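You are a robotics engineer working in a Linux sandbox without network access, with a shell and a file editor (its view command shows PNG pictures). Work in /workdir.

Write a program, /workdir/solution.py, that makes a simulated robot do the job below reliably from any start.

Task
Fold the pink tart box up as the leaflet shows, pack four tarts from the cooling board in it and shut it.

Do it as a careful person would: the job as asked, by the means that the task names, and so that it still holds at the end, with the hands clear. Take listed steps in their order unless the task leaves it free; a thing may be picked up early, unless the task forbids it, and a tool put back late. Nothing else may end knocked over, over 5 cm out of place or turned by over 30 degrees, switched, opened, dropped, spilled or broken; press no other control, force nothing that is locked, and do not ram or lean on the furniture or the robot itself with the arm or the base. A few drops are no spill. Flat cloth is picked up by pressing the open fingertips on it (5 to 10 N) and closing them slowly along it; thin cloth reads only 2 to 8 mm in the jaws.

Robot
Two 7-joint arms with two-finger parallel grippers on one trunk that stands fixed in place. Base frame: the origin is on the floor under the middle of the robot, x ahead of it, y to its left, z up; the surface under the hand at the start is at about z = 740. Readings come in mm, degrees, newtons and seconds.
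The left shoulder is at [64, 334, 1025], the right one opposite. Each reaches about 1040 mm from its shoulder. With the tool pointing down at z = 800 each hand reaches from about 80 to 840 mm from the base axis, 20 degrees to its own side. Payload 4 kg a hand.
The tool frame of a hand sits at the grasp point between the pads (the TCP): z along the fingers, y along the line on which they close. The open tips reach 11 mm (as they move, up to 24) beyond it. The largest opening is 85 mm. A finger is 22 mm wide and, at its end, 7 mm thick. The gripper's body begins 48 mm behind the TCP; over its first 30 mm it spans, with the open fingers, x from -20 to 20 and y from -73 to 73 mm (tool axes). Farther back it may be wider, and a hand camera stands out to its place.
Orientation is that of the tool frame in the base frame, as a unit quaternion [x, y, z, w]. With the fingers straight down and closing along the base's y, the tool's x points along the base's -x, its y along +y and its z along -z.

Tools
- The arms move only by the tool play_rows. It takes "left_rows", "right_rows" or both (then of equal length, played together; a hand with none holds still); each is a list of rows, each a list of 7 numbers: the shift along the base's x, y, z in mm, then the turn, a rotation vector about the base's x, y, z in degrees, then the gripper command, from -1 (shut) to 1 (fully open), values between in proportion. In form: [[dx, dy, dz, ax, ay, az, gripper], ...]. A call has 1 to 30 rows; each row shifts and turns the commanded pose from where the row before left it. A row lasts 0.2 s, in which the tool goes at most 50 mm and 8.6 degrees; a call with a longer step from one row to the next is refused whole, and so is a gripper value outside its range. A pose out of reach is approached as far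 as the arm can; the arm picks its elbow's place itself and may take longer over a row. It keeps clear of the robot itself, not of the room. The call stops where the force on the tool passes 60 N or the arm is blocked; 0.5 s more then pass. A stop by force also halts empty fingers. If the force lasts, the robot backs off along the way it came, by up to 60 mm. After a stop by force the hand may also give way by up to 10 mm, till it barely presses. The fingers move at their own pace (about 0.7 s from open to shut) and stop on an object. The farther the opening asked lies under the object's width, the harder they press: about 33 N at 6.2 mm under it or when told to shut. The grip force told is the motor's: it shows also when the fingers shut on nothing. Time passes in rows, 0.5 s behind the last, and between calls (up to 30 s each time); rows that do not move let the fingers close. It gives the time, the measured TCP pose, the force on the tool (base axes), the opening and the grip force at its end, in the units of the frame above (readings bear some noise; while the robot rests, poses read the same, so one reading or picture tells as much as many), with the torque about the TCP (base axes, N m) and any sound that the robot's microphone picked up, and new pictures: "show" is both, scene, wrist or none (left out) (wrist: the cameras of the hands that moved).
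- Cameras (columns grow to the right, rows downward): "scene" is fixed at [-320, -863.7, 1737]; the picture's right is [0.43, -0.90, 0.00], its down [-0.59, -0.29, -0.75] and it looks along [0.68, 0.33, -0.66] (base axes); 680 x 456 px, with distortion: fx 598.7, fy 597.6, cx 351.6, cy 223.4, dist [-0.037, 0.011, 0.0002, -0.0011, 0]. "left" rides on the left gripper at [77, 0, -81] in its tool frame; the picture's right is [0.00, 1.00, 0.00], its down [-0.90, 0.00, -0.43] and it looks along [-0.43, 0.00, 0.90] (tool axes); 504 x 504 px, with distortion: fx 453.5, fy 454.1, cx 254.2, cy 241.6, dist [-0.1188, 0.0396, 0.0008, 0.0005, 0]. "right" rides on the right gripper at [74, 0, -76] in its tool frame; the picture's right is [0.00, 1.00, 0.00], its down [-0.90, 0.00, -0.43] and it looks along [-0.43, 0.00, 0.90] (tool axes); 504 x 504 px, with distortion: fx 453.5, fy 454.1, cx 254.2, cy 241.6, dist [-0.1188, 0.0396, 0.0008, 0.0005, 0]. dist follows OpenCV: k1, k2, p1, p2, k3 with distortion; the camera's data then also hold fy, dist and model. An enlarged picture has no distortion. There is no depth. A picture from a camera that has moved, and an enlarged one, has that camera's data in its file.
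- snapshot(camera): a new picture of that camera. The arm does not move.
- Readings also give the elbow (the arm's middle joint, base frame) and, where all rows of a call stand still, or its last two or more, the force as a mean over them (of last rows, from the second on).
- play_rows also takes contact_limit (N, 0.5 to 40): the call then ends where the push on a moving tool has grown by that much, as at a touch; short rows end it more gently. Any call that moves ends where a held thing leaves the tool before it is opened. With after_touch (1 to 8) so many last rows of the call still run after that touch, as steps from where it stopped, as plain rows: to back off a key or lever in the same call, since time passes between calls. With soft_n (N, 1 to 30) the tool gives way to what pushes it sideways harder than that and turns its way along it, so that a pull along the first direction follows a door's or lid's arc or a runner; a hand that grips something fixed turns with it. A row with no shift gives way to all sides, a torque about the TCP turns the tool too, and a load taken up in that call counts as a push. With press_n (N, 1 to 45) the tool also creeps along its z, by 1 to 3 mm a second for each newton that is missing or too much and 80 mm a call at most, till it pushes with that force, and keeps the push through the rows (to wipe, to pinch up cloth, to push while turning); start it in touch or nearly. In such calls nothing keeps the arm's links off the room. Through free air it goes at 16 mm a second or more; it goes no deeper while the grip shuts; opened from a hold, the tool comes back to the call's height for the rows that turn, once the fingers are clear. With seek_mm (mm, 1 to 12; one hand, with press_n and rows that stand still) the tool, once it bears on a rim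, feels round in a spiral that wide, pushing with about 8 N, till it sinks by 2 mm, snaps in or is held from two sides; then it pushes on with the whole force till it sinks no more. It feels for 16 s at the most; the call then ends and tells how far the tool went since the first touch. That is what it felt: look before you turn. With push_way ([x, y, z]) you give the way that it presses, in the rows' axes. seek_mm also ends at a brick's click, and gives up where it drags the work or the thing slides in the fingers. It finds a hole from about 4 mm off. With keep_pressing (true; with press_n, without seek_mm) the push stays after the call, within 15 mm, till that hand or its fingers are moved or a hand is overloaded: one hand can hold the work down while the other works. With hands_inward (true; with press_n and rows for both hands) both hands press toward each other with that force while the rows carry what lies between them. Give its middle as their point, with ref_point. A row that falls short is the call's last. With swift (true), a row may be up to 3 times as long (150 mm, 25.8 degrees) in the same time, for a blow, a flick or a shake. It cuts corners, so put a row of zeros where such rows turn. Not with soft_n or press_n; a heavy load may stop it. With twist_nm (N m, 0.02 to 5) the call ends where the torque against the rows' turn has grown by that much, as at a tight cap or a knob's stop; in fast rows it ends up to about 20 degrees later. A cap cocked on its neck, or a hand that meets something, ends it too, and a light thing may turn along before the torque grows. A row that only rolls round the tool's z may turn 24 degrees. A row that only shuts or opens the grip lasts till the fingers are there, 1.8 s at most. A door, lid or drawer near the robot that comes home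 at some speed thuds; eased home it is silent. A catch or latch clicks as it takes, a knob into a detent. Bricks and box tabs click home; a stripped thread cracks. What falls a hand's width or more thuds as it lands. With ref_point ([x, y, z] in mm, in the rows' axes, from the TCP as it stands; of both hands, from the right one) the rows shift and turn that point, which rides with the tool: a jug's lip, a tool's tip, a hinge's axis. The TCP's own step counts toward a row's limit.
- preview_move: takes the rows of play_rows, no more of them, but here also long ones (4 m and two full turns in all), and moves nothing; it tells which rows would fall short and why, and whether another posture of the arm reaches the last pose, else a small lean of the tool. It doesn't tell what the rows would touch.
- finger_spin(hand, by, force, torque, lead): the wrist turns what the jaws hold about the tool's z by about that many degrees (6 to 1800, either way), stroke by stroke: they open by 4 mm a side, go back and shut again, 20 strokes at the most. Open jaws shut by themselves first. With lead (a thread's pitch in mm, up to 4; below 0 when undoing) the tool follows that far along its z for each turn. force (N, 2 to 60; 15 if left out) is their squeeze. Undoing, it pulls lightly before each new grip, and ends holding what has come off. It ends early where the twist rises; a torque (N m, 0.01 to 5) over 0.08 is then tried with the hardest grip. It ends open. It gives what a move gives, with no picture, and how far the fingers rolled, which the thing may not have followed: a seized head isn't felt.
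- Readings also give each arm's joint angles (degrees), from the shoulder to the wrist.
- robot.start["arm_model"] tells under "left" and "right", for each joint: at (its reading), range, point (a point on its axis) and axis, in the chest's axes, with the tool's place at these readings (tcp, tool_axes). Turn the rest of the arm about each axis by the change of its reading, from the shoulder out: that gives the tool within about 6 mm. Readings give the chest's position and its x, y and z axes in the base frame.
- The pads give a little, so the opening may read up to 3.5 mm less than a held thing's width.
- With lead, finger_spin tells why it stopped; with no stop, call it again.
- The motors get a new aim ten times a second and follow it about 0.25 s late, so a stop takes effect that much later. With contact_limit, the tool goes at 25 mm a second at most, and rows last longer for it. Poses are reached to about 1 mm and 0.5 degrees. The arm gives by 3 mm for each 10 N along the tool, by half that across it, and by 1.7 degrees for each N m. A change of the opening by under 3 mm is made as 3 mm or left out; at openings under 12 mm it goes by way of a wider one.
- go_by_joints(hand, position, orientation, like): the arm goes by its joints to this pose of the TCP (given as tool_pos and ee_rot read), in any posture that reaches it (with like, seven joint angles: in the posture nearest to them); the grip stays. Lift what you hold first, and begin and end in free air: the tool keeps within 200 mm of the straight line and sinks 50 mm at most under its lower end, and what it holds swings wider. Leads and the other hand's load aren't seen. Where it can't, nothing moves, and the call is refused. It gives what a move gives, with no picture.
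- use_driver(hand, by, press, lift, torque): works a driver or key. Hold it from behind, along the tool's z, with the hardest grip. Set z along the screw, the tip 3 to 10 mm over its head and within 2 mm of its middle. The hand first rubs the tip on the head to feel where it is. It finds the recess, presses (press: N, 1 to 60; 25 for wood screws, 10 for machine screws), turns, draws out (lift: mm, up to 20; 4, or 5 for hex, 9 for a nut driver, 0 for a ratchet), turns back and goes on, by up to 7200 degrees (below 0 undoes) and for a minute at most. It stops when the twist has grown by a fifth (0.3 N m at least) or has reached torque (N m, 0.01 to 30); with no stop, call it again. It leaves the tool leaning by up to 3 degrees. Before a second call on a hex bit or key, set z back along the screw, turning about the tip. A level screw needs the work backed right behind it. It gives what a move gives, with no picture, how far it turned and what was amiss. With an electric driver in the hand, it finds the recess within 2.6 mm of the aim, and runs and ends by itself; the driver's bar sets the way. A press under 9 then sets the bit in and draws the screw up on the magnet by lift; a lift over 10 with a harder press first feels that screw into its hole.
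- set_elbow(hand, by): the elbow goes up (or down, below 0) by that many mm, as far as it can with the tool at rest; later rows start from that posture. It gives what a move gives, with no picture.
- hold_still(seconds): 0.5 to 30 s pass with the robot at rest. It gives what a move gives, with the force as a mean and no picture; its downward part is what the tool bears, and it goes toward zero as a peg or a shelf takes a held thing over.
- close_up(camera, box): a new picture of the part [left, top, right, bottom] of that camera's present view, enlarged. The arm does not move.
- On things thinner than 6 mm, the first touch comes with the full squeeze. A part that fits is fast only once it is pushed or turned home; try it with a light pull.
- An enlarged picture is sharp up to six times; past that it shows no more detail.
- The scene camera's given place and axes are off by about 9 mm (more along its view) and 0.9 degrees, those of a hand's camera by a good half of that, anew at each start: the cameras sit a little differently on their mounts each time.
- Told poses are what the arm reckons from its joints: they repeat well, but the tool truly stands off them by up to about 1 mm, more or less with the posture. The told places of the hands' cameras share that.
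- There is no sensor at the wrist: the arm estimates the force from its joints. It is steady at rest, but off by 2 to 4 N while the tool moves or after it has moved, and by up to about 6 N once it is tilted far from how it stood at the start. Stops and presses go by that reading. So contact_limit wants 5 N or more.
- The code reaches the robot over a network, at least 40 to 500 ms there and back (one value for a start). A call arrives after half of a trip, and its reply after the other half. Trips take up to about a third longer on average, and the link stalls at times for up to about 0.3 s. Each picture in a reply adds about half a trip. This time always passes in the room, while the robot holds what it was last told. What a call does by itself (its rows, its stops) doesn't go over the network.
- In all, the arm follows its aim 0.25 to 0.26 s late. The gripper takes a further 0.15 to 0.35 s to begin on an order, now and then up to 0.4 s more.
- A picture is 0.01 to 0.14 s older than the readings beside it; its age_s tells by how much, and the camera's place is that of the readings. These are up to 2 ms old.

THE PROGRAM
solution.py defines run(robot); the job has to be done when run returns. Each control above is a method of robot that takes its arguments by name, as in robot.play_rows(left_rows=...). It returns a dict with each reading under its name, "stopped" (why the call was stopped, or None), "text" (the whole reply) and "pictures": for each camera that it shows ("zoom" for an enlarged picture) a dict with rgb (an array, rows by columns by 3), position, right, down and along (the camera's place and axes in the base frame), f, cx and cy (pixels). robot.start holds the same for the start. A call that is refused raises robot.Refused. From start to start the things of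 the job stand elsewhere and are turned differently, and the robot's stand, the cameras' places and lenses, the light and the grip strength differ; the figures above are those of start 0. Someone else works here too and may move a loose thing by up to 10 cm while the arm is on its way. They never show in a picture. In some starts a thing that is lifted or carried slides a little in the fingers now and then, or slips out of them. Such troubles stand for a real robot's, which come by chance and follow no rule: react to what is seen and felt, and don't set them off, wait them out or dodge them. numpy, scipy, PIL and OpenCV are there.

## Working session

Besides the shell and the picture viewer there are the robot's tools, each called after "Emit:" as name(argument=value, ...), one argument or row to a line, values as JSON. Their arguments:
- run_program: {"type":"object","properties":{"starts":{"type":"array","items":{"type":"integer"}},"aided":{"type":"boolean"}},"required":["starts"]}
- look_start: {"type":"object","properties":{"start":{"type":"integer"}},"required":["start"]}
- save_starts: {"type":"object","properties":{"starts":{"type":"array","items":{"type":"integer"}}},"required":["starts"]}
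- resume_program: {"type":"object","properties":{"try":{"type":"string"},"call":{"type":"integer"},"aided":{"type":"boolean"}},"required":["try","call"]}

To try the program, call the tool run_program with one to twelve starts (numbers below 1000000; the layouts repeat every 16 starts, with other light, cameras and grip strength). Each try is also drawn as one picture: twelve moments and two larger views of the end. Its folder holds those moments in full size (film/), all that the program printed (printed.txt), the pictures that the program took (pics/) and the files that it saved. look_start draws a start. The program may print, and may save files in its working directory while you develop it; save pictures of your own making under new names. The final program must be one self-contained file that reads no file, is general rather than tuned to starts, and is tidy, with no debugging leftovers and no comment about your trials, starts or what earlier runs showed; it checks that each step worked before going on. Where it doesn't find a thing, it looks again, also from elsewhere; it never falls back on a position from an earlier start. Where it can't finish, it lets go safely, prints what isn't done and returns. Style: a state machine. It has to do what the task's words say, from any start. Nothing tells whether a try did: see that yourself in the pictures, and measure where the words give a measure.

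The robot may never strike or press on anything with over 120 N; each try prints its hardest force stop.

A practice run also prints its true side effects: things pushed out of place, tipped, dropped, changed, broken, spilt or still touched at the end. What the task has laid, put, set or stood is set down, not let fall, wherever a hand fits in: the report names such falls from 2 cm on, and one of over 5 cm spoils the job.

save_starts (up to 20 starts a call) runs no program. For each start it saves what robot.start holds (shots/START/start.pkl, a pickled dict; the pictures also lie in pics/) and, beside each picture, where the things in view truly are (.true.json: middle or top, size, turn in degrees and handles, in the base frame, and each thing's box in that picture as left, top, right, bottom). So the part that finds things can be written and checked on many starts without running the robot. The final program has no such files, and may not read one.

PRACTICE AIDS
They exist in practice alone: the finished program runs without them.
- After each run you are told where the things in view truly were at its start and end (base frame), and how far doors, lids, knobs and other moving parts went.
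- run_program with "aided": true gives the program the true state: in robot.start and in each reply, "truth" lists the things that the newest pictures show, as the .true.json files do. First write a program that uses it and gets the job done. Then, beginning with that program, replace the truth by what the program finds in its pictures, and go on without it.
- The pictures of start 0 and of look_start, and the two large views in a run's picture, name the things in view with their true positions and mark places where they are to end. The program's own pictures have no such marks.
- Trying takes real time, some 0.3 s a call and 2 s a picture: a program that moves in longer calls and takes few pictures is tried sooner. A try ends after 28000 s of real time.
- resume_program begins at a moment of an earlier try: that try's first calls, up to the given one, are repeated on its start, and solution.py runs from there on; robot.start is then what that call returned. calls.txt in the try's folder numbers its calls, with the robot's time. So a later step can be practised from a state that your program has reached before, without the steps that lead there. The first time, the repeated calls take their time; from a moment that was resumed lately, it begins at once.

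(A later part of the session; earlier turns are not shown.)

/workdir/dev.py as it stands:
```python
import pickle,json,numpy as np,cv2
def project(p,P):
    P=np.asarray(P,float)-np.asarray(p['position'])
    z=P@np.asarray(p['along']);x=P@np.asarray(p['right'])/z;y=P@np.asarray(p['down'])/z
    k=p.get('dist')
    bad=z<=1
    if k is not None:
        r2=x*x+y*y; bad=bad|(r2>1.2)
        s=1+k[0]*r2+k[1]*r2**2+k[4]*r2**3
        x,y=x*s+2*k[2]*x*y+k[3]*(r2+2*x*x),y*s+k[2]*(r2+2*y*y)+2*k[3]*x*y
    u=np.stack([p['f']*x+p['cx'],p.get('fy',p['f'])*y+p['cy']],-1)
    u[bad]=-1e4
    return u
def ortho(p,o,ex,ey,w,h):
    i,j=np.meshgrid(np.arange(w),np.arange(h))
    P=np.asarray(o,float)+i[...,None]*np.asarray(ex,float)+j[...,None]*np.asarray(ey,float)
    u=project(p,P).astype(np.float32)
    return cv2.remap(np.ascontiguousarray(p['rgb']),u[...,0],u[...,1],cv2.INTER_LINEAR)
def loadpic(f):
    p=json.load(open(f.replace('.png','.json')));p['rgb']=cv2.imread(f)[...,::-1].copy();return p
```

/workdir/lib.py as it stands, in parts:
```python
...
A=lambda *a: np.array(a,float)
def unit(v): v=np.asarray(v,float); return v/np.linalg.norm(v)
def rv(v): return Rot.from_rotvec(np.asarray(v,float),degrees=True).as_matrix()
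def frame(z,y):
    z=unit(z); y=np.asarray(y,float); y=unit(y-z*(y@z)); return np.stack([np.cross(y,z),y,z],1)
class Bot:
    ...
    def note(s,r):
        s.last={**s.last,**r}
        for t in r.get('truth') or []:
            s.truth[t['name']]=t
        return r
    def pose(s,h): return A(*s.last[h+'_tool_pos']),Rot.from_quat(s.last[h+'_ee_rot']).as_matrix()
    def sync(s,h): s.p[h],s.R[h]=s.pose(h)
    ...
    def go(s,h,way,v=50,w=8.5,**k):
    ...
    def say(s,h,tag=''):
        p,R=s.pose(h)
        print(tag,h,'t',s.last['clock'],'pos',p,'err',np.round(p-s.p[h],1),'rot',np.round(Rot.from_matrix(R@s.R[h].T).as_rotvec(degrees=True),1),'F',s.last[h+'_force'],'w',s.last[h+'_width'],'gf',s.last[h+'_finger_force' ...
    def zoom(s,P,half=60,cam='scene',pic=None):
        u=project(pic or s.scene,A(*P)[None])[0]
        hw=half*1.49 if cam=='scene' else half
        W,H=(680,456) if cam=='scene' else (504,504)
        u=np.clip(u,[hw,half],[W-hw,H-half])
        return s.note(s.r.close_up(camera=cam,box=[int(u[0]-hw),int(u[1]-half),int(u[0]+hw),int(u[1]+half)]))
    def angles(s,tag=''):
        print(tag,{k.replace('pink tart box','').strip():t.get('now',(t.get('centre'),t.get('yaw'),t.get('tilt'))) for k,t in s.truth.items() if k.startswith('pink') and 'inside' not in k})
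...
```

```bash
cd /workdir
cat > solution.py <<'E'
import os,sys
sys.path.insert(0,'/workdir')
from lib import *
def run(robot):
    b=Bot(robot); b.scene=robot.start['pictures']['scene']
    t=b.truth['pink tart box'];c=A(*t['centre']);a=np.radians(t['yaw'])
    ex=A(np.cos(a),np.sin(a),0);ey=A(-np.sin(a),np.cos(a),0)
    b.go('left',[(b.p['left']+A(0,100,0),None)])
    R=frame([0,0,-1],[0,1,0])
    for y in(-110,0,110,220):
        cam=c+ey*y+A(-125,0,260)
        r=b.go('right',[(cam-R@A(74,0,-76),R,1),(None,None),(None,None)],show='wrist');b.say('right')
        for box in ([0,80,252,332],[252,80,504,332],[0,200,252,452],[252,200,504,452])[:0]:
            b.note(robot.close_up(camera='right',box=box))
        for x in (-75,75):
            b.zoom(c+ey*y+ex*x,110,'right',r['pictures']['right'])
    # gripper pictures
    cam=A(*b.scene['position']);al=A(*b.scene['along'])
    P=A(600,-50,900)
    d=unit((P-cam)*A(1,1,0))
    for yy,g in ((np.cross(d,[0,0,1]),1),(np.cross(d,[0,0,1]),-1),(d,-1)):
        if yy[1]<0: yy=-yy
        b.go('right',[(P,frame([0,0,-1],yy),g),(None,None),(None,None),(None,None),(None,None)]);b.say('right')
        b.zoom(P+A(0,0,60),75)
E
```

```text
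(no output)
```

Emit:
run_program(
  starts=[15],
  aided=true,
)

```text
start 15: the program ran to its end; ended at 31 s after 19 calls; force stops 0; side effects: none; picture: runs/005_start15/film.png
truly, at the start (base frame, mm): pink tart box middle [663.0, 34.0, 741.0], turned -178.0 degrees; tart middle [734.0, 330.0, 759.0], turned 117.0 degrees; pink tart box inside top [663.0, 32.0, 743.0], turned -178.0 degrees; tart middle [570.0, 358.0, 759.0], turned -169.0 degrees; tart middle [815.0, 316.0, 759.0], turned 80.0 degrees; tart middle [652.0, 344.0, 759.0], turned 154.0 degrees; pink tart box right back ear middle [569.0, -73.0, 741.0], turned to 0.0 degrees (shut 90.0, open 0.0); spindle cap middle [450.0, 590.0, 748.0], turned 0.0 degrees; pink tart box right side middle [565.0, 30.0, 741.0], turned to 0.0 degrees (shut 90.0, open 0.0); juice strainer middle [370.0, 585.0, 753.0], turned 0.0 degrees; pink tart box right lid wing middle [583.0, -174.0, 741.0], turned to 0.0 degrees (shut 90.0, open 0.0); pink tart box right front ear middle [560.0, 135.0, 741.0], turned to -0.0 degrees (shut 90.0, open 0.0); cooling board middle [692.0, 337.0, 745.0], turned 80.0 degrees; press spindle middle [370.0, 700.0, 782.0], turned 0.0 degrees; pink tart box back wall middle [667.0, -69.0, 741.0], turned to -0.0 degrees (shut 90.0, open 0.0); spindle holder middle [370.0, 700.0, 762.0], turned 0.0 degrees
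truly, at the end (base frame, mm): pink tart box middle [663.0, 34.0, 741.0], turned -178.0 degrees; tart middle [734.0, 330.0, 759.0], turned 117.0 degrees; pink tart box inside top [663.0, 32.0, 743.0], turned -178.0 degrees; tart middle [570.0, 358.0, 759.0], turned -169.0 degrees; tart middle [815.0, 316.0, 759.0], turned 80.0 degrees; tart middle [652.0, 344.0, 759.0], turned 154.0 degrees; pink tart box right back ear middle [569.0, -73.0, 741.0], turned to 0.0 degrees (shut 90.0, open 0.0); pink tart box back wall middle [667.0, -69.0, 741.0], turned to -0.0 degrees (shut 90.0, open 0.0); pink tart box right side middle [565.0, 30.0, 741.0], turned to 0.0 degrees (shut 90.0, open 0.0); pink tart box right lid wing middle [583.0, -174.0, 741.0], turned to 0.0 degrees (shut 90.0, open 0.0); pink tart box lid middle [671.0, -167.0, 741.0], turned to 0.0 degrees (shut 90.0, open 0.0); pink tart box left back ear middle [765.0, -64.0, 741.0], turned to 0.0 degrees (shut 90.0, open 0.0); pink tart box left lid wing middle [760.0, -166.0, 741.0], turned to 0.0 degrees (shut 90.0, open 0.0); pink tart box right front ear middle [560.0, 135.0, 741.0], turned to -0.0 degrees (shut 90.0, open 0.0); pink tart box left side middle [761.0, 38.0, 741.0], turned to 0.0 degrees (shut 90.0, open 0.0); pink tart box lid flap middle [675.0, -261.0, 741.0], turned to 0.0 degrees (shut 90.0, open 0.0)
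truly, parts that move: pink tart box right back ear turns from 90 (shut) to 0 (open) degrees: 0 at the start, 0 to 0 on the way, 0 at the end; pink tart box right side turns from 90 (shut) to 0 (open) degrees: 0 at the start, 0 to 0 on the way, 0 at the end; pink tart box right lid wing turns from 90 (shut) to 0 (open) degrees: 0 at the start, 0 to 0 on the way, 0 at the end; pink tart box right front ear turns from 90 (shut) to 0 (open) degrees: -0 at the start, -0 to -0 on the way, -0 at the end; pink tart box back wall turns from 90 (shut) to 0 (open) degrees: -0 at the start, -0 to -0 on the way, -0 at the end; pink tart box front wall turns from 90 (shut) to 0 (open) degrees: -0 at the start, -0 to -0 on the way, -0 at the end; pink tart box wall top turns from 90 (shut) to 0 (open) degrees: 0 at the start, 0 to 0 on the way, 0 at the end; pink tart box inner wall turns from 90 (shut) to 0 (open) degrees: 0 at the start, 0 to 0 on the way, 0 at the end
 right t 4.8 pos [591.2 130.4 930.8] err [-17.  -13.5   5.8] rot [ 0.  -0.1  0. ] F [0.2, 0.2, -0.3] w 85.2 gf 0.0
 right t 8.9 pos [595.1  20.6 930.7] err [-16.9 -13.4   5.7] rot [ 0.2 -0.1  0. ] F [0.1, 0.7, -0.9] w 85.2 gf 0.1
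 right t 12.5 pos [598.9 -88.8 931. ] err [-16.9 -12.9   6. ] rot [ 0.2 -0.1  0. ] F [-0.8, 0.4, -1.6] w 85.2 gf 0.1
 right t 16.1 pos [ 602.7 -198.6  931.4] err [-17.  -12.7   6.4] rot [ 0.3 -0.1 -0.1] F [0.1, 0.2, -0.3] w 85.2 gf 0.1
 right t 21.6 pos [582.5 -69.6 906.8] err [-17.5 -19.6   6.8] rot [ 0.1  0.1 -3.2] F [-0.3, 0.9, -0.5] w 85.2 gf 0.1
 right t 25.0 pos [582.5 -69.5 907. ] err [-17.5 -19.5   7. ] rot [ 0.1  0.1 -3.2] F [-0.1, 0.7, -0.6] w 0.0 gf 14.0
 right t 29.7 pos [582.4 -69.1 907. ] err [-17.6 -19.1   7. ] rot [-0.  -0.2 -3.1] F [0.2, 1.0, -0.5] w 0.0 gf 13.5
```

```bash
cd /workdir; ls runs/005_start15/pics | grep png | tr '\n' ' '; cat > t1.py <<'E'
from dev import *
import glob
fs=sorted(glob.glob('runs/005_start15/pics/*_zoom.png'))
a=np.radians(-177.8);ex=np.array([np.cos(a),np.sin(a),0]);ey=np.array([-np.sin(a),np.cos(a),0]);c=np.array([663,34,743.])
S=3.5
acc=np.zeros((int(270*S),int(520*S),3));n=np.zeros(acc.shape[:2])
for f in fs[:8]:
    p=loadpic(f)
    o=ortho(p,c-195*ey-135*ex,ey/S,ex/S,acc.shape[1],acc.shape[0])
    m=cv2.erode((o.sum(2)>0).astype(np.uint8),np.ones((5,5)))>0
    acc[m]=o[m]
im=acc.astype(np.uint8).copy()
for y in range(-180,330,20):
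    x=int((y+195)*S);cv2.line(im,(x,0),(x,12),(255,255,0),1);cv2.putText(im,str(y),(x-14,26),0,0.4,(255,255,0),1)
for y in range(-120,130,20):
    x=int((y+135)*S);cv2.line(im,(0,x),(12,x),(255,255,0),1);cv2.putText(im,str(y),(14,x+4),0,0.4,(255,255,0),1)
cv2.imwrite('v/blank.png',im[...,::-1])
cv2.imwrite('v/grip.png',np.hstack([cv2.imread(f)[:,120:560] for f in fs[8:]]))
E
python3 t1.py
```

```text
000_left.png 000_right.png 000_scene.png 002_right.png 003_zoom.png 005_zoom.png 006_right.png 007_zoom.png 008_zoom.png 009_right.png 011_zoom.png 012_zoom.png 013_right.png 014_zoom.png 015_zoom.png 018_zoom.png 021_zoom.png 023_zoom.png 
```

View /workdir/v/blank.png

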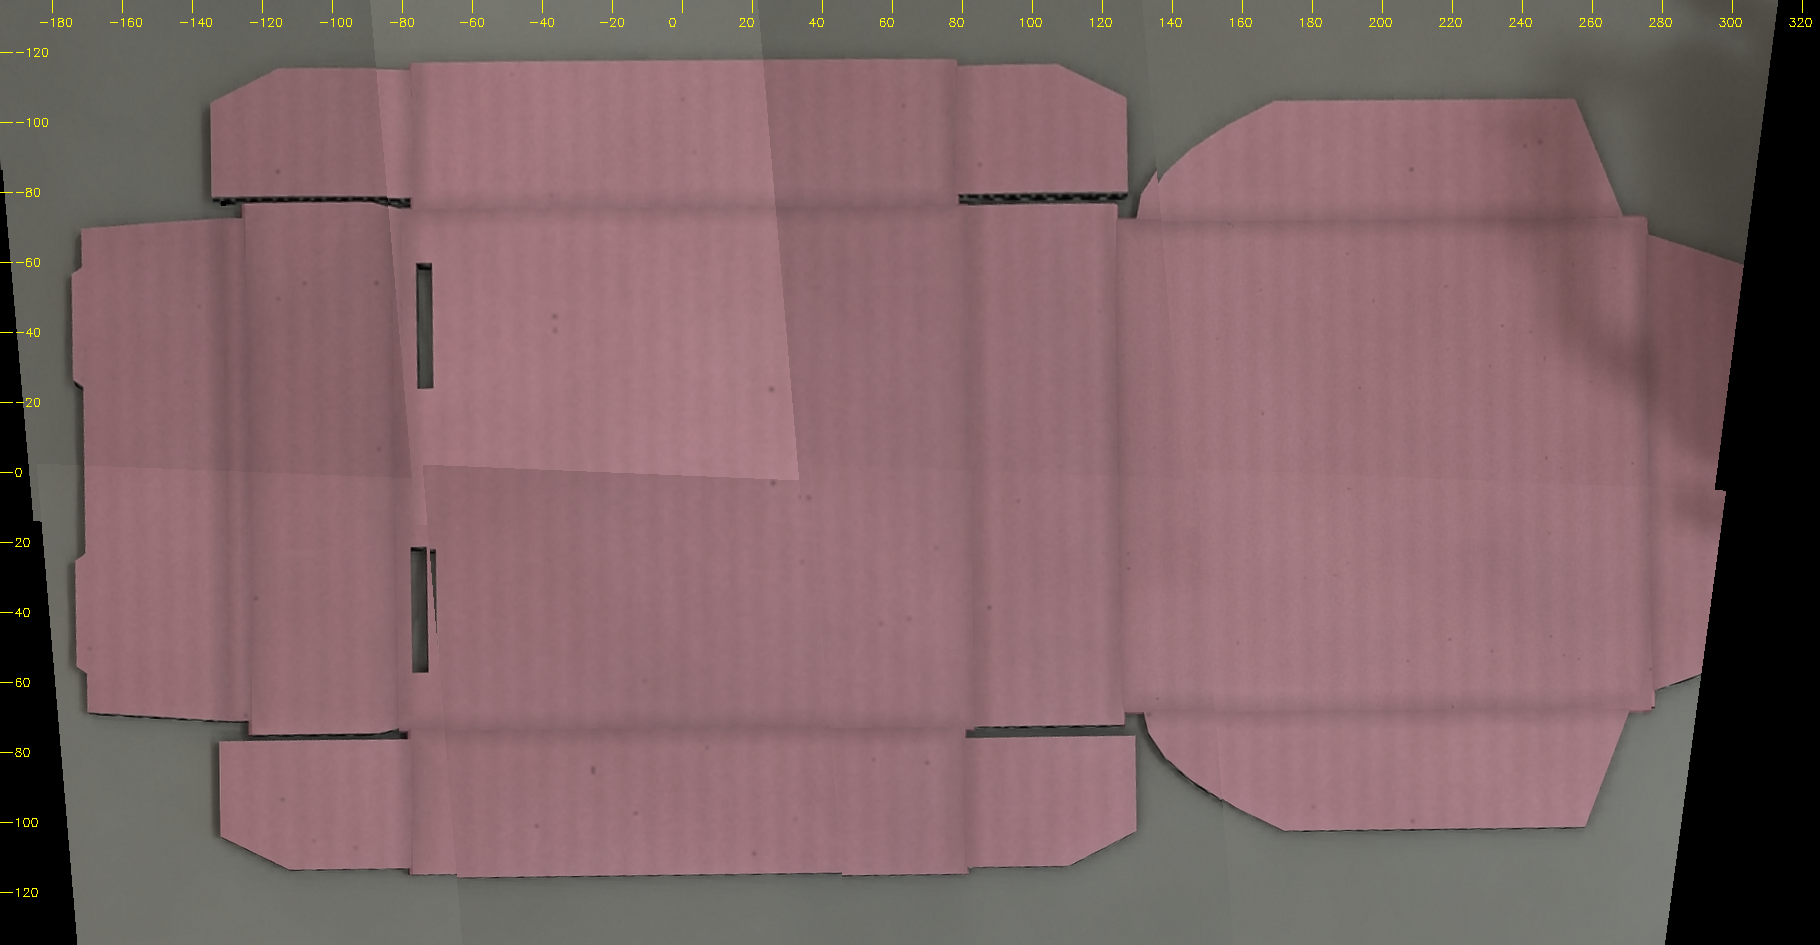

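View /workdir/v/grip.png

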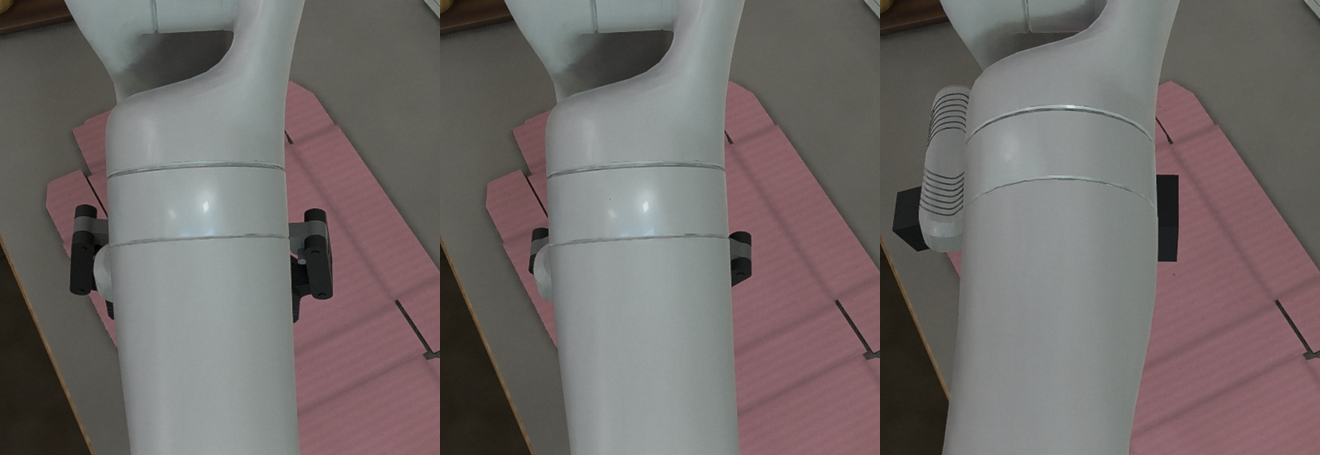

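```bash
cd /workdir; cat > solution.py <<'E'
import os,sys
sys.path.insert(0,'/workdir')
from lib import *
def run(robot):
    b=Bot(robot); b.scene=robot.start['pictures']['scene']
    cam=A(*b.scene['position']);al=A(*b.scene['along'])
    P=A(520,-170,900)
    d=unit(P+A(0,0,60)-cam)
    side=unit(np.cross(d,[0,0,1])); z=np.cross(d,side)
    if z[2]>0:z=-z
    print(d,side,z)
    b.go('right',[(b.p['right']+A(-50,-100,0),None)])
    for yy,g in ((-side,1),(-side,-0.6),(-side,-1),(-d,-1)):
        if yy is not None and yy[0]>0 and abs(yy[0])>0.5: yy=-yy
        P0=P-z*0
        r=robot.go_by_joints(hand='left',position=list(P0),orientation=list(Rot.from_matrix(frame(z,yy)).as_quat()));b.note(r);b.sync('left')
        b.go('left',[(None,None,g),(None,None),(None,None),(None,None),(None,None)]);b.say('left')
        print(b.last['left_ee_rot'])
        b.zoom(P-z*80,85)
E
```

```text
(no output)
```

Emit:
run_program(
  starts=[4],
  aided=true,
)

```text
start 4: the program crashed; ended at 1 s after 2 calls; force stops 0; side effects: none; picture: runs/006_start4/film.png
truly, at the start (base frame, mm): pink tart box middle [597.0, -400.0, 741.0], turned 146.0 degrees; tart middle [779.0, -252.0, 759.0], turned -81.0 degrees; pink tart box inside top [596.0, -401.0, 743.0], turned 146.0 degrees; tart middle [815.0, -327.0, 759.0], turned -44.0 degrees; tart middle [743.0, -177.0, 759.0], turned -118.0 degrees; tart middle [707.0, -102.0, 759.0], turned -155.0 degrees; pink tart box lid middle [484.0, -566.0, 741.0], turned to 0.0 degrees (shut 90.0, open 0.0); pink tart box left lid wing middle [556.0, -618.0, 741.0], turned to 0.0 degrees (shut 90.0, open 0.0); pink tart box lid flap middle [431.0, -643.0, 741.0], turned to 0.0 degrees (shut 90.0, open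 0.0); pink tart box right lid wing middle [409.0, -519.0, 741.0], turned to 0.0 degrees (shut 90.0, open 0.0); pink tart box back wall middle [539.0, -485.0, 741.0], turned to -0.0 degrees (shut 90.0, open 0.0); pink tart box left back ear middle [621.0, -540.0, 741.0], turned to 0.0 degrees (shut 90.0, open 0.0); pink tart box right back ear middle [459.0, -430.0, 741.0], turned to 0.0 degrees (shut 90.0, open 0.0); crate end middle [287.0, -731.0, 810.0], turned -135.0 degrees; tart box leaflet middle [754.0, -706.0, 873.0], turned -119.0 degrees; pink tart box left side middle [679.0, -455.0, 741.0], turned to 0.0 degrees (shut 90.0, open 0.0)
truly, at the end (base frame, mm): pink tart box middle [597.0, -400.0, 741.0], turned 146.0 degrees; tart middle [779.0, -252.0, 759.0], turned -81.0 degrees; pink tart box inside top [596.0, -401.0, 743.0], turned 146.0 degrees; tart middle [815.0, -327.0, 759.0], turned -44.0 degrees; tart middle [743.0, -177.0, 759.0], turned -118.0 degrees; tart middle [707.0, -102.0, 759.0], turned -155.0 degrees; crate end middle [287.0, -731.0, 810.0], turned -135.0 degrees; pink tart box lid flap middle [431.0, -643.0, 741.0], turned to 0.0 degrees (shut 90.0, open 0.0); crate end middle [260.0, -758.0, 810.0], turned -135.0 degrees; pink tart box lid middle [484.0, -566.0, 741.0], turned to 0.0 degrees (shut 90.0, open 0.0); pink tart box left lid wing middle [556.0, -618.0, 741.0], turned to 0.0 degrees (shut 90.0, open 0.0); pink tart box right lid wing middle [409.0, -519.0, 741.0], turned to 0.0 degrees (shut 90.0, open 0.0); pink tart box back wall middle [539.0, -485.0, 741.0], turned to -0.0 degrees (shut 90.0, open 0.0); short board stand middle [233.0, -785.0, 752.0], turned -135.0 degrees; pink tart box left back ear middle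 [621.0, -540.0, 741.0], turned to 0.0 degrees (shut 90.0, open 0.0); cross divider middle [206.0, -812.0, 781.0], turned -135.0 degrees
truly, parts that move: pink tart box lid turns from 90 (shut) to 0 (open) degrees: 0 at the start, 0 to 0 on the way, 0 at the end; pink tart box left lid wing turns from 90 (shut) to 0 (open) degrees: 0 at the start, 0 to 0 on the way, 0 at the end; pink tart box lid flap turns from 90 (shut) to 0 (open) degrees: 0 at the start, 0 to 0 on the way, 0 at the end; pink tart box right lid wing turns from 90 (shut) to 0 (open) degrees: 0 at the start, 0 to 0 on the way, 0 at the end; pink tart box back wall turns from 90 (shut) to 0 (open) degrees: -0 at the start, -0 to -0 on the way, -0 at the end; pink tart box left back ear turns from 90 (shut) to 0 (open) degrees: 0 at the start, 0 to 0 on the way, 0 at the end; pink tart box right back ear turns from 90 (shut) to 0 (open) degrees: 0 at the start, 0 to 0 on the way, 0 at the end; pink tart box left side turns from 90 (shut) to 0 (open) degrees: 0 at the start, 0 to 0 on the way, 0 at the end
[ 0.02241489 -0.8054235  -0.59227574] [-0.99961297 -0.02781918  0.        ] [-0.01647662  0.59204651 -0.80573534]
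Traceback (most recent call last):
  File "solution.py", line 16, in run
    r=robot.go_by_joints(hand='left',position=list(P0),orientation=list(Rot.from_matrix(frame(z,yy)).as_quat()));b.note(r);b.sync('left')
Refused: it found no way there; nothing moved
```

```bash
cd /workdir; cat >> lib.py <<'E'
class Chain:
    def __init__(s,start,h):
        m=start['arm_model'][h]; o=A(*start['chest position'])
        s.at=A(*m['at']);s.lim=np.array(m['range'],float);s.pt=np.array(m['point'])+o;s.ax=np.array([unit(a) for a in m['axis']])
        s.tcp=A(*m['tcp'])+o;s.R=Rot.from_matrix(np.array(m['tool_axes']).T).as_matrix()
    def fk(s,q):
        Rs=Rot.from_rotvec(s.ax*np.radians(np.asarray(q)-s.at)[:,None]).as_matrix()
        R=np.eye(3);t=np.zeros(3);pts=[];axs=[]
        for i in range(7):
            pts.append(R@s.pt[i]+t);axs.append(R@s.ax[i])
            t=t+R@(s.pt[i]-Rs[i]@s.pt[i]);R=R@Rs[i]
        return R@s.tcp+t,R@s.R,np.array(pts),np.array(axs)
    def ik(s,p,R,q,it=60):
        q=np.array(q,float)
        for _ in range(it):
            P,Q,pts,axs=s.fk(q)
            e=np.r_[(p-P)/300,Rot.from_matrix(R@Q.T).as_rotvec()]
            if np.linalg.norm(e)<1e-3:break
            J=np.vstack([np.cross(axs,P-pts).T/300,axs.T])
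            d=np.degrees(J.T@np.linalg.solve(J@J.T+1e-3*np.eye(6),e))
            q=np.clip(q+d*min(1,15/np.abs(d).max()),s.lim[:,0],s.lim[:,1])
        return q,np.linalg.norm(e)*300
E
cat > solution.py <<'E'
import os,sys
sys.path.insert(0,'/workdir')
from lib import *
def run(robot):
    b=Bot(robot); b.scene=robot.start['pictures']['scene']
    cam=A(*b.scene['position'])
    P=A(500,-130,1000)
    d=unit(P+A(0,0,60)-cam)
    side=unit(np.cross(d,[0,0,1])); z=A(0,0,-1)
    b.go('right',[(b.p['right']+A(-50,-100,0),None)])
    for yy,g in ((-side,1),(-side,-0.6),(-side,-1),(-d,-1)):
        b.go('left',[(P,frame(z,yy),g),(None,None),(None,None),(None,None),(None,None)]);b.say('left')
        print(b.last['left_ee_rot'],b.last['left_joint angles'])
        b.zoom(P-z*70,130)
E
```

```text
(no output)
```

Emit:
run_program(
  starts=[11],
  aided=true,
)

```text
start 11: the program ran to its end; ended at 16 s after 9 calls; force stops 0; side effects: none; picture: runs/007_start11/film.png
truly, at the start (base frame, mm): pink tart box middle [570.0, -336.0, 741.0], turned 132.0 degrees; tart middle [784.0, -108.0, 759.0], turned -164.0 degrees; pink tart box inside top [569.0, -338.0, 743.0], turned 132.0 degrees; tart middle [806.0, -188.0, 759.0], turned -127.0 degrees; tart middle [828.0, -268.0, 759.0], turned -90.0 degrees; tart middle [851.0, -348.0, 759.0], turned -53.0 degrees; pink tart box left back ear middle [559.0, -478.0, 741.0], turned to 0.0 degrees (shut 90.0, open 0.0); pink tart box left lid wing middle [477.0, -538.0, 741.0], turned to 0.0 degrees (shut 90.0, open 0.0); pink tart box back wall middle [493.0, -405.0, 741.0], turned to -0.0 degrees (shut 90.0, open 0.0); pink tart box lid middle [420.0, -470.0, 741.0], turned to 0.0 degrees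 (shut 90.0, open 0.0); pink tart box right lid wing middle [359.0, -406.0, 741.0], turned to 0.0 degrees (shut 90.0, open 0.0); pink tart box left side middle [636.0, -410.0, 741.0], turned to 0.0 degrees (shut 90.0, open 0.0); pink tart box lid flap middle [350.0, -533.0, 741.0], turned to 0.0 degrees (shut 90.0, open 0.0); pink tart box right back ear middle [429.0, -332.0, 741.0], turned to 0.0 degrees (shut 90.0, open 0.0); tart box leaflet middle [709.0, -680.0, 873.0], turned -137.0 degrees; pink tart box right side middle [505.0, -263.0, 741.0], turned to 0.0 degrees (shut 90.0, open 0.0)
truly, at the end (base frame, mm): pink tart box middle [570.0, -336.0, 741.0], turned 132.0 degrees; tart middle [784.0, -108.0, 759.0], turned -164.0 degrees; pink tart box inside top [569.0, -338.0, 743.0], turned 132.0 degrees; tart middle [806.0, -188.0, 759.0], turned -127.0 degrees; tart middle [828.0, -268.0, 759.0], turned -90.0 degrees; tart middle [851.0, -348.0, 759.0], turned -53.0 degrees; pink tart box left lid wing middle [477.0, -538.0, 741.0], turned to 0.0 degrees (shut 90.0, open 0.0); pink tart box right front ear middle [584.0, -193.0, 741.0], turned to -0.0 degrees (shut 90.0, open 0.0); pink tart box lid flap middle [350.0, -533.0, 741.0], turned to 0.0 degrees (shut 90.0, open 0.0); pink tart box lid middle [420.0, -470.0, 741.0], turned to 0.0 degrees (shut 90.0, open 0.0); pink tart box right side middle [505.0, -263.0, 741.0], turned to 0.0 degrees (shut 90.0, open 0.0); crate end middle [287.0, -731.0, 810.0], turned -135.0 degrees; pink tart box left back ear middle [559.0, -478.0, 741.0], turned to 0.0 degrees (shut 90.0, open 0.0); pink tart box back wall middle [493.0, -405.0, 741.0], turned to -0.0 degrees (shut 90.0, open 0.0); tart box leaflet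 middle [709.0, -680.0, 873.0], turned -137.0 degrees; pink tart box right lid wing middle [359.0, -406.0, 741.0], turned to 0.0 degrees (shut 90.0, open 0.0)
truly, parts that move: pink tart box left back ear turns from 90 (shut) to 0 (open) degrees: 0 at the start, 0 to 0 on the way, 0 at the end; pink tart box left lid wing turns from 90 (shut) to 0 (open) degrees: 0 at the start, 0 to 0 on the way, 0 at the end; pink tart box back wall turns from 90 (shut) to 0 (open) degrees: -0 at the start, -0 to -0 on the way, -0 at the end; pink tart box lid turns from 90 (shut) to 0 (open) degrees: 0 at the start, 0 to 0 on the way, 0 at the end; pink tart box right lid wing turns from 90 (shut) to 0 (open) degrees: 0 at the start, 0 to 0 on the way, 0 at the end; pink tart box left side turns from 90 (shut) to 0 (open) degrees: 0 at the start, 0 to 0 on the way, 0 at the end; pink tart box lid flap turns from 90 (shut) to 0 (open) degrees: 0 at the start, 0 to 0 on the way, 0 at the end; pink tart box right back ear turns from 90 (shut) to 0 (open) degrees: 0 at the start, 0 to 0 on the way, 0 at the end
 left t 5.2 pos [ 467.   -97.4 1007.9] err [-33.   32.6   7.9] rot [-0.2  0.1 27.7] F [-1.6, 0.5, 1.2] w 85.2 gf 0.0
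[0.618, 0.786, -0.002, 0.001] [24.8, 71.0, -110.3, 52.1, 86.3, 117.1, 175.1]
 left t 8.3 pos [ 467.   -97.4 1008. ] err [-33.   32.6   8. ] rot [-0.2  0.  27.7] F [-1.4, 0.5, 1.1] w 17.2 gf 0.1
[0.618, 0.786, -0.001, 0.001] [24.7, 70.9, -110.2, 52.2, 86.3, 117.1, 175.1]
 left t 11.1 pos [ 467.   -97.4 1008. ] err [-33.   32.6   8. ] rot [-0.2  0.  27.7] F [-1.4, 0.5, 1.4] w 0.0 gf 24.2
[0.618, 0.786, -0.001, 0.001] [24.7, 70.9, -110.2, 52.2, 86.3, 117.1, 175.1]
 left t 15.6 pos [ 467.1  -97.3 1007.3] err [-32.9  32.7   7.3] rot [-0.1  0.  27.7] F [-1.7, 0.9, 2.3] w 0.0 gf 24.8
[-0.119, 0.993, -0.001, 0.0] [23.1, 58.0, -77.9, 52.0, 57.6, 100.6, 91.6]
```

```bash
cd /workdir; python3 -c "
import glob,cv2,numpy as np
fs=sorted(glob.glob('runs/007_start11/pics/*_zoom.png'))
ims=[cv2.imread(f) for f in fs]
im=np.vstack([np.hstack(ims[:2]),np.hstack(ims[2:])])
im=(255*(im/255.)**0.6).astype(np.uint8)
cv2.imwrite('v/grip.png',im)"
```

```text
(no output)
```

View /workdir/v/grip.png

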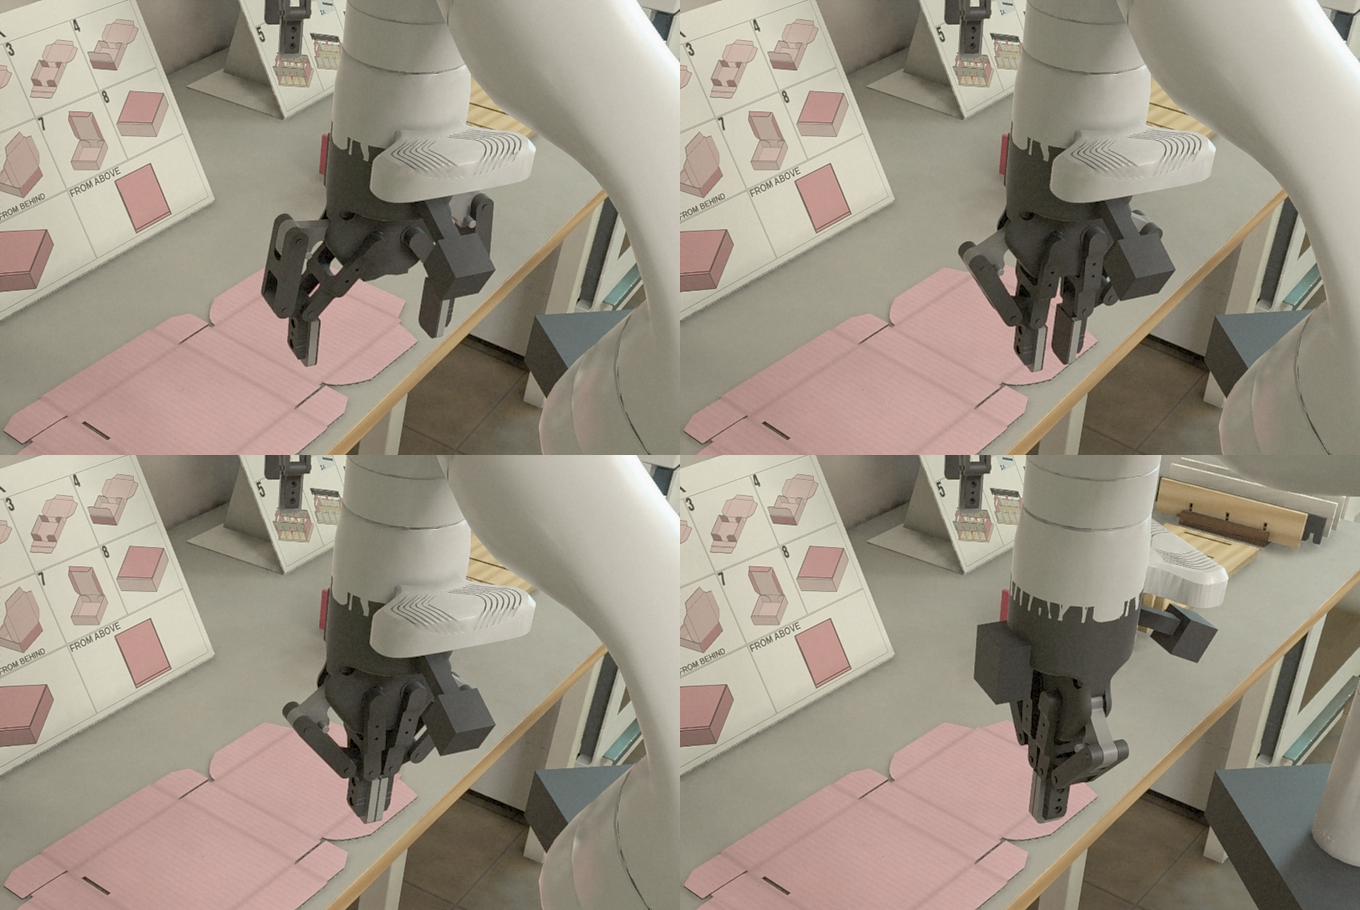

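```bash
cd /workdir
cat >> lib.py <<'E'
def tiplen(w): return 11.2+np.sqrt(57.5**2-(37-(85.4-w)/2)**2)-44
def gw(w): return float(np.clip(w/42.6-1,-1,1))
class BoxF:
    def __init__(s,c,yaw):
        s.o=A(c[0],c[1],740);s.R=rv([0,0,yaw])
    def __call__(s,x,y,z): return s.o+s.R@A(x,y,z)
    def v(s,x,y,z): return s.R@A(x,y,z)
    def inv(s,P): return s.R.T@(np.asarray(P)-s.o)
def ang(b,*names):
    return {n:b.truth.get('pink tart box '+n,{}).get('now') for n in names}
E
cat > solution.py <<'E'
import os,sys
sys.path.insert(0,'/workdir')
from lib import *
def run(robot):
    b=Bot(robot); b.scene=robot.start['pictures']['scene']
    t=b.truth['pink tart box'];B=BoxF(t['centre'],t['yaw'])
    T=24.4
    # left holds
    z=B.v(0,np.sin(np.radians(40)),-np.cos(np.radians(40)))
    RL=frame(z,B.v(1,0,0))
    print(RL)
    tipL=B(-10,-30,3+11*np.sin(np.radians(40)))
    b.go('left',[(tipL+A(0,0,60)-z*T,RL,-1),(tipL+A(0,0,5)-z*T,RL,-1)]);b.say('left')
    b.go('left',[(b.p['left']+A(0,0,-12),None)],v=2,contact_limit=10);b.say('left');print(b.last['left_joint angles'],'tipz',b.pose('left')[0][2]+z[2]*T-11*np.sin(np.radians(40)))
    b.note(robot.hold_still(seconds=0.5));b.say('left')
    R=frame([0,0,-1],B.v(0,-1,0))
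    tip=lambda x,zz:B(x+11,30,zz+T)
    b.go('right',[(tip(126,80),R,-1),(tip(126,5),R,-1)]);b.say('right')
    r=b.go('right',[(tip(126,-5),R,-1)],v=2,contact_limit=5);b.say('right');print(r['text'])
    b.go('right',[(tip(126,1.0),R,-1)]);b.say('right')
    for x in(123,121,120,119,118):
        b.go('right',[(tip(x,1.0),R,-1),(None,None),(None,None)]);print(x,B.inv(b.pose('right')[0])-A(11,0,T),b.last['right_force'],b.last['left_force'],b.truth['pink tart box']['centre'])
    for a in(5,10,20,30,40,50,60):
        r=41.7;ar=np.radians(a)
        b.go('right',[(tip(76.3+r*np.cos(ar),1+r*np.sin(ar)*(1 if a<35 else 0.7)),R,-1),(None,None),(None,None)],v=5)
        print(a,np.round(B.inv(b.pose('right')[0])-A(11,0,T),1),b.last['right_force'],b.last['left_force'],b.truth['pink tart box']['centre'],ang(b,'right side'))
        if a in(10,30,60): b.zoom(B(100,0,20),80);print(ang(b,'right side'))
    for x in(88,82,77):
        b.go('right',[(tip(x,25),R,-1),(None,None),(None,None)],v=5)
        print(x,np.round(B.inv(b.pose('right')[0])-A(11,0,T),1),b.last['right_force'],b.last['left_force'],b.truth['pink tart box']['centre'],ang(b,'right side'))
    b.go('right',[(tip(130,25),R,-1),(None,None),(None,None)],v=10,show='scene');b.angles()
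    b.note(robot.hold_still(seconds=10));b.note(robot.snapshot(camera='scene'));b.angles()
E
```

```text
(no output)
```

Emit:
run_program(
  starts=[15],
  aided=true,
)

```text
start 15: the program ran to its end; ended at 55 s after 27 calls; force stops 0; side effects: none; picture: runs/008_start15/film.png
truly, at the start (base frame, mm): pink tart box middle [663.0, 34.0, 741.0], turned -178.0 degrees; tart middle [734.0, 330.0, 759.0], turned 117.0 degrees; pink tart box inside top [663.0, 32.0, 743.0], turned -178.0 degrees; tart middle [570.0, 358.0, 759.0], turned -169.0 degrees; tart middle [815.0, 316.0, 759.0], turned 80.0 degrees; tart middle [652.0, 344.0, 759.0], turned 154.0 degrees; pink tart box right back ear middle [569.0, -73.0, 741.0], turned to 0.0 degrees (shut 90.0, open 0.0); spindle cap middle [450.0, 590.0, 748.0], turned 0.0 degrees; pink tart box right side middle [565.0, 30.0, 741.0], turned to 0.0 degrees (shut 90.0, open 0.0); juice strainer middle [370.0, 585.0, 753.0], turned 0.0 degrees; pink tart box right lid wing middle [583.0, -174.0, 741.0], turned to 0.0 degrees (shut 90.0, open 0.0); pink tart box right front ear middle [560.0, 135.0, 741.0], turned to -0.0 degrees (shut 90.0, open 0.0); cooling board middle [692.0, 337.0, 745.0], turned 80.0 degrees; press spindle middle [370.0, 700.0, 782.0], turned 0.0 degrees; pink tart box back wall middle [667.0, -69.0, 741.0], turned to -0.0 degrees (shut 90.0, open 0.0); spindle holder middle [370.0, 700.0, 762.0], turned 0.0 degrees
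truly, at the end (base frame, mm): pink tart box middle [665.0, 34.0, 741.0], turned -178.0 degrees; tart middle [734.0, 330.0, 759.0], turned 117.0 degrees; pink tart box inside top [665.0, 32.0, 743.0], turned -178.0 degrees; tart middle [570.0, 358.0, 759.0], turned -169.0 degrees; tart middle [815.0, 316.0, 759.0], turned 80.0 degrees; tart middle [652.0, 344.0, 759.0], turned 154.0 degrees; pink tart box right side middle [567.0, 30.0, 741.0], turned to -0.0 degrees (shut 90.0, open 0.0); pink tart box right back ear middle [571.0, -73.0, 741.0], turned to 0.0 degrees (shut 90.0, open 0.0); pink tart box right front ear middle [563.0, 135.0, 742.0], turned to 0.0 degrees (shut 90.0, open 0.0); pink tart box back wall middle [669.0, -69.0, 741.0], turned to 0.0 degrees (shut 90.0, open 0.0); pink tart box right lid wing middle [584.0, -174.0, 741.0], turned to 0.0 degrees (shut 90.0, open 0.0); pink tart box front wall middle [661.0, 137.0, 741.0], turned to 0.0 degrees (shut 90.0, open 0.0); pink tart box wall top middle [660.0, 162.0, 742.0], turned to 0.0 degrees (shut 90.0, open 0.0); pink tart box lid middle [673.0, -167.0, 741.0], turned to -0.0 degrees (shut 90.0, open 0.0); pink tart box inner wall middle [659.0, 186.0, 742.0], turned to 0.0 degrees (shut 90.0, open 0.0); cooling board middle [692.0, 337.0, 745.0], turned 80.0 degrees
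truly, parts that move: pink tart box right back ear turns from 90 (shut) to 0 (open) degrees: 0 at the start, 0 to 0 on the way, 0 at the end; pink tart box right side turns from 90 (shut) to 0 (open) degrees: 0 at the start, 0 to 0 on the way, -0 at the end; pink tart box right lid wing turns from 90 (shut) to 0 (open) degrees: 0 at the start, 0 to 0 on the way, 0 at the end; pink tart box right front ear turns from 90 (shut) to 0 (open) degrees: -0 at the start, -0 to -0 on the way, 0 at the end; pink tart box back wall turns from 90 (shut) to 0 (open) degrees: -0 at the start, -0 to -0 on the way, 0 at the end; pink tart box inner wall turns from 90 (shut) to 0 (open) degrees: 0 at the start, 0 to 0 on the way, 0 at the end; pink tart box wall top turns from 90 (shut) to 0 (open) degrees: 0 at the start, 0 to 0 on the way, 0 at the end; pink tart box front wall turns from 90 (shut) to 0 (open) degrees: -0 at the start, -0 to -0 on the way, 0 at the end

chest position: [0.0, -0.0, 1024.8]
chest axes: [[1.0, 0.0, 0.0], [0.0, 1.0, 0.0], [0.0, 0.0, 1.0]]
stopped in row 6 (right hand): the force on the tool changed by as much as was asked; the commanded pose now lies on the row's line, as far along as the tool got
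 right t 12.7 pos [527.2  -1.1 765.3] err [ 0.1 -0.3 -0.1] rot [-0.1 -0.1  0.2] F [-0.9, 0.8, -0.6] w 0.0 gf 14.5
123 [122.61633732  29.65492205   0.8       ] [-0.4, 0.0, -1.1] [-1.2, -0.1, 0.9] [663.0, 34.0, 741.0]
121 [120.52808643  30.02802824   0.9       ] [-0.3, -0.6, -1.0] [-1.1, -0.1, 0.9] [663.0, 34.0, 741.0]
120 [119.54614535  30.56262316   0.8       ] [0.5, -0.2, -0.9] [-1.1, -0.1, 1.0] [663.0, 34.0, 741.0]
119 [118.82214212  29.88747922   1.2       ] [0.5, -0.6, -0.8] [-1.1, -0.1, 0.9] [665.0, 34.0, 742.0]
118 [117.94014013  30.41858418   0.4       ] [0.4, 0.5, -0.8] [-1.1, 0.0, 1.0] [665.0, 34.0, 741.0]
5 [117.8  30.2   4.7] [0.2, 1.4, -1.4] [-1.1, -0.1, 1.0] [665.0, 34.0, 741.0] {'right side': -0.0}
10 [117.6  30.1   8. ] [0.4, 0.3, -1.2] [-1.1, -0.1, 1.0] [665.0, 34.0, 741.0] {'right side': -0.0}
{'right side': -0.0}
20 [115.1  30.2  14.9] [-0.8, -0.2, -1.3] [-1.1, -0.1, 0.9] [665.0, 34.0, 741.0] {'right side': -0.0}
30 [112.1  30.2  21.5] [0.3, -0.5, -0.9] [-1.1, -0.1, 0.9] [665.0, 34.0, 741.0] {'right side': -0.0}
{'right side': -0.0}
40 [107.6  30.4  19.3] [0.2, 0.1, -1.2] [-1.1, 0.0, 0.9] [665.0, 34.0, 741.0] {'right side': -0.0}
50 [103.   30.1  23.3] [-1.2, 0.8, -1.5] [-1.1, 0.0, 1.0] [665.0, 34.0, 741.0] {'right side': -0.0}
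60 [97.1 30.4 25.9] [-0.2, -0.3, -1.2] [-1.1, 0.0, 0.9] [665.0, 34.0, 741.0] {'right side': -0.0}
{'right side': -0.0}
88 [88.  30.5 24.7] [-0.5, 1.3, 0.2] [-1.1, 0.0, 1.0] [665.0, 34.0, 741.0] {'right side': -0.0}
82 [82.4 30.  25.4] [0.1, 0.6, 0.3] [-1.1, 0.0, 1.0] [665.0, 34.0, 741.0] {'right side': -0.0}
77 [76.9 30.  24.8] [-0.9, 0.0, -0.7] [-1.1, 0.0, 1.0] [665.0, 34.0, 741.0] {'right side': -0.0}
 {'': ([665.0, 34.0, 741.0], -178.0, 0), 'right back ear': 0.0, 'right side': -0.0, 'right lid wing': 0.0, 'right front ear': 0.0, 'back wall': 0.0, 'inner wall': 0.0, 'wall top': 0.0, 'front wall': 0.0, 'left front ear': -0.0, 'left side': -0.0, 'lid': -0.0, 'left back ear': 0.0}
 {'': ([665.0, 34.0, 741.0], -178.0, 0), 'right back ear': 0.0, 'right side': -0.0, 'right lid wing': 0.0, 'right front ear': 0.0, 'back wall': 0.0, 'inner wall': 0.0, 'wall top': 0.0, 'front wall': 0.0, 'left front ear': -0.0, 'left side': -0.0, 'lid': -0.0, 'left back ear': 0.0}
```

```bash
cd /workdir; head -12 runs/008_start15/printed.txt | cut -c1-250
```

```text
[[ 2.67345655e-02 -9.99390827e-01  2.24329641e-02]
 [-7.65577790e-01 -3.48994967e-02 -6.42396041e-01]
 [ 6.42787610e-01  3.00256707e-19 -7.66044443e-01]]
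 left t 2.5 pos [558.5 265.9 948.1] err [-112.9  185.9  174.3] rot [ 17.4 -16.7 -47.3] F [-0.4, 0.3, 1.4] w 0.0 gf 16.8
 left t 4.9 pos [558.7 266.  937.1] err [-112.7  186.   175.3] rot [ 17.3 -16.8 -47.2] F [-0.2, -0.6, 2.1] w 0.0 gf 17.5
[32.7, 63.8, 90.4, 78.9, -71.4, 114.1, -175.3] tipz 911.337851881345
 left t 6.4 pos [558.7 266.1 937.2] err [-112.7  186.1  175.4] rot [ 17.4 -16.7 -47.3] F [-0.3, -0.6, 2.0] w 0.0 gf 17.7
 right t 9.2 pos [ 5.267e+02 -6.000e-01  7.693e+02] err [-0.4  0.2 -0.1] rot [ 0.1  0.2 -0.2] F [0.9, 0.3, -0.2] w 0.0 gf 14.2
STOP right stopped in row 6 (right hand): the force on the tool changed by as much as was asked; the commanded pose now lies on the row's line, as far along as the tool got
 right t 11.5 pos [ 5.267e+02 -6.000e-01  7.638e+02] err [0. 0. 0.] rot [0. 0. 0.] F [-0.4, 1.3, -0.1] w 0.0 gf 15.3
clock: 11.5
left_tool_pos: [558.6, 266.0, 937.2]
```

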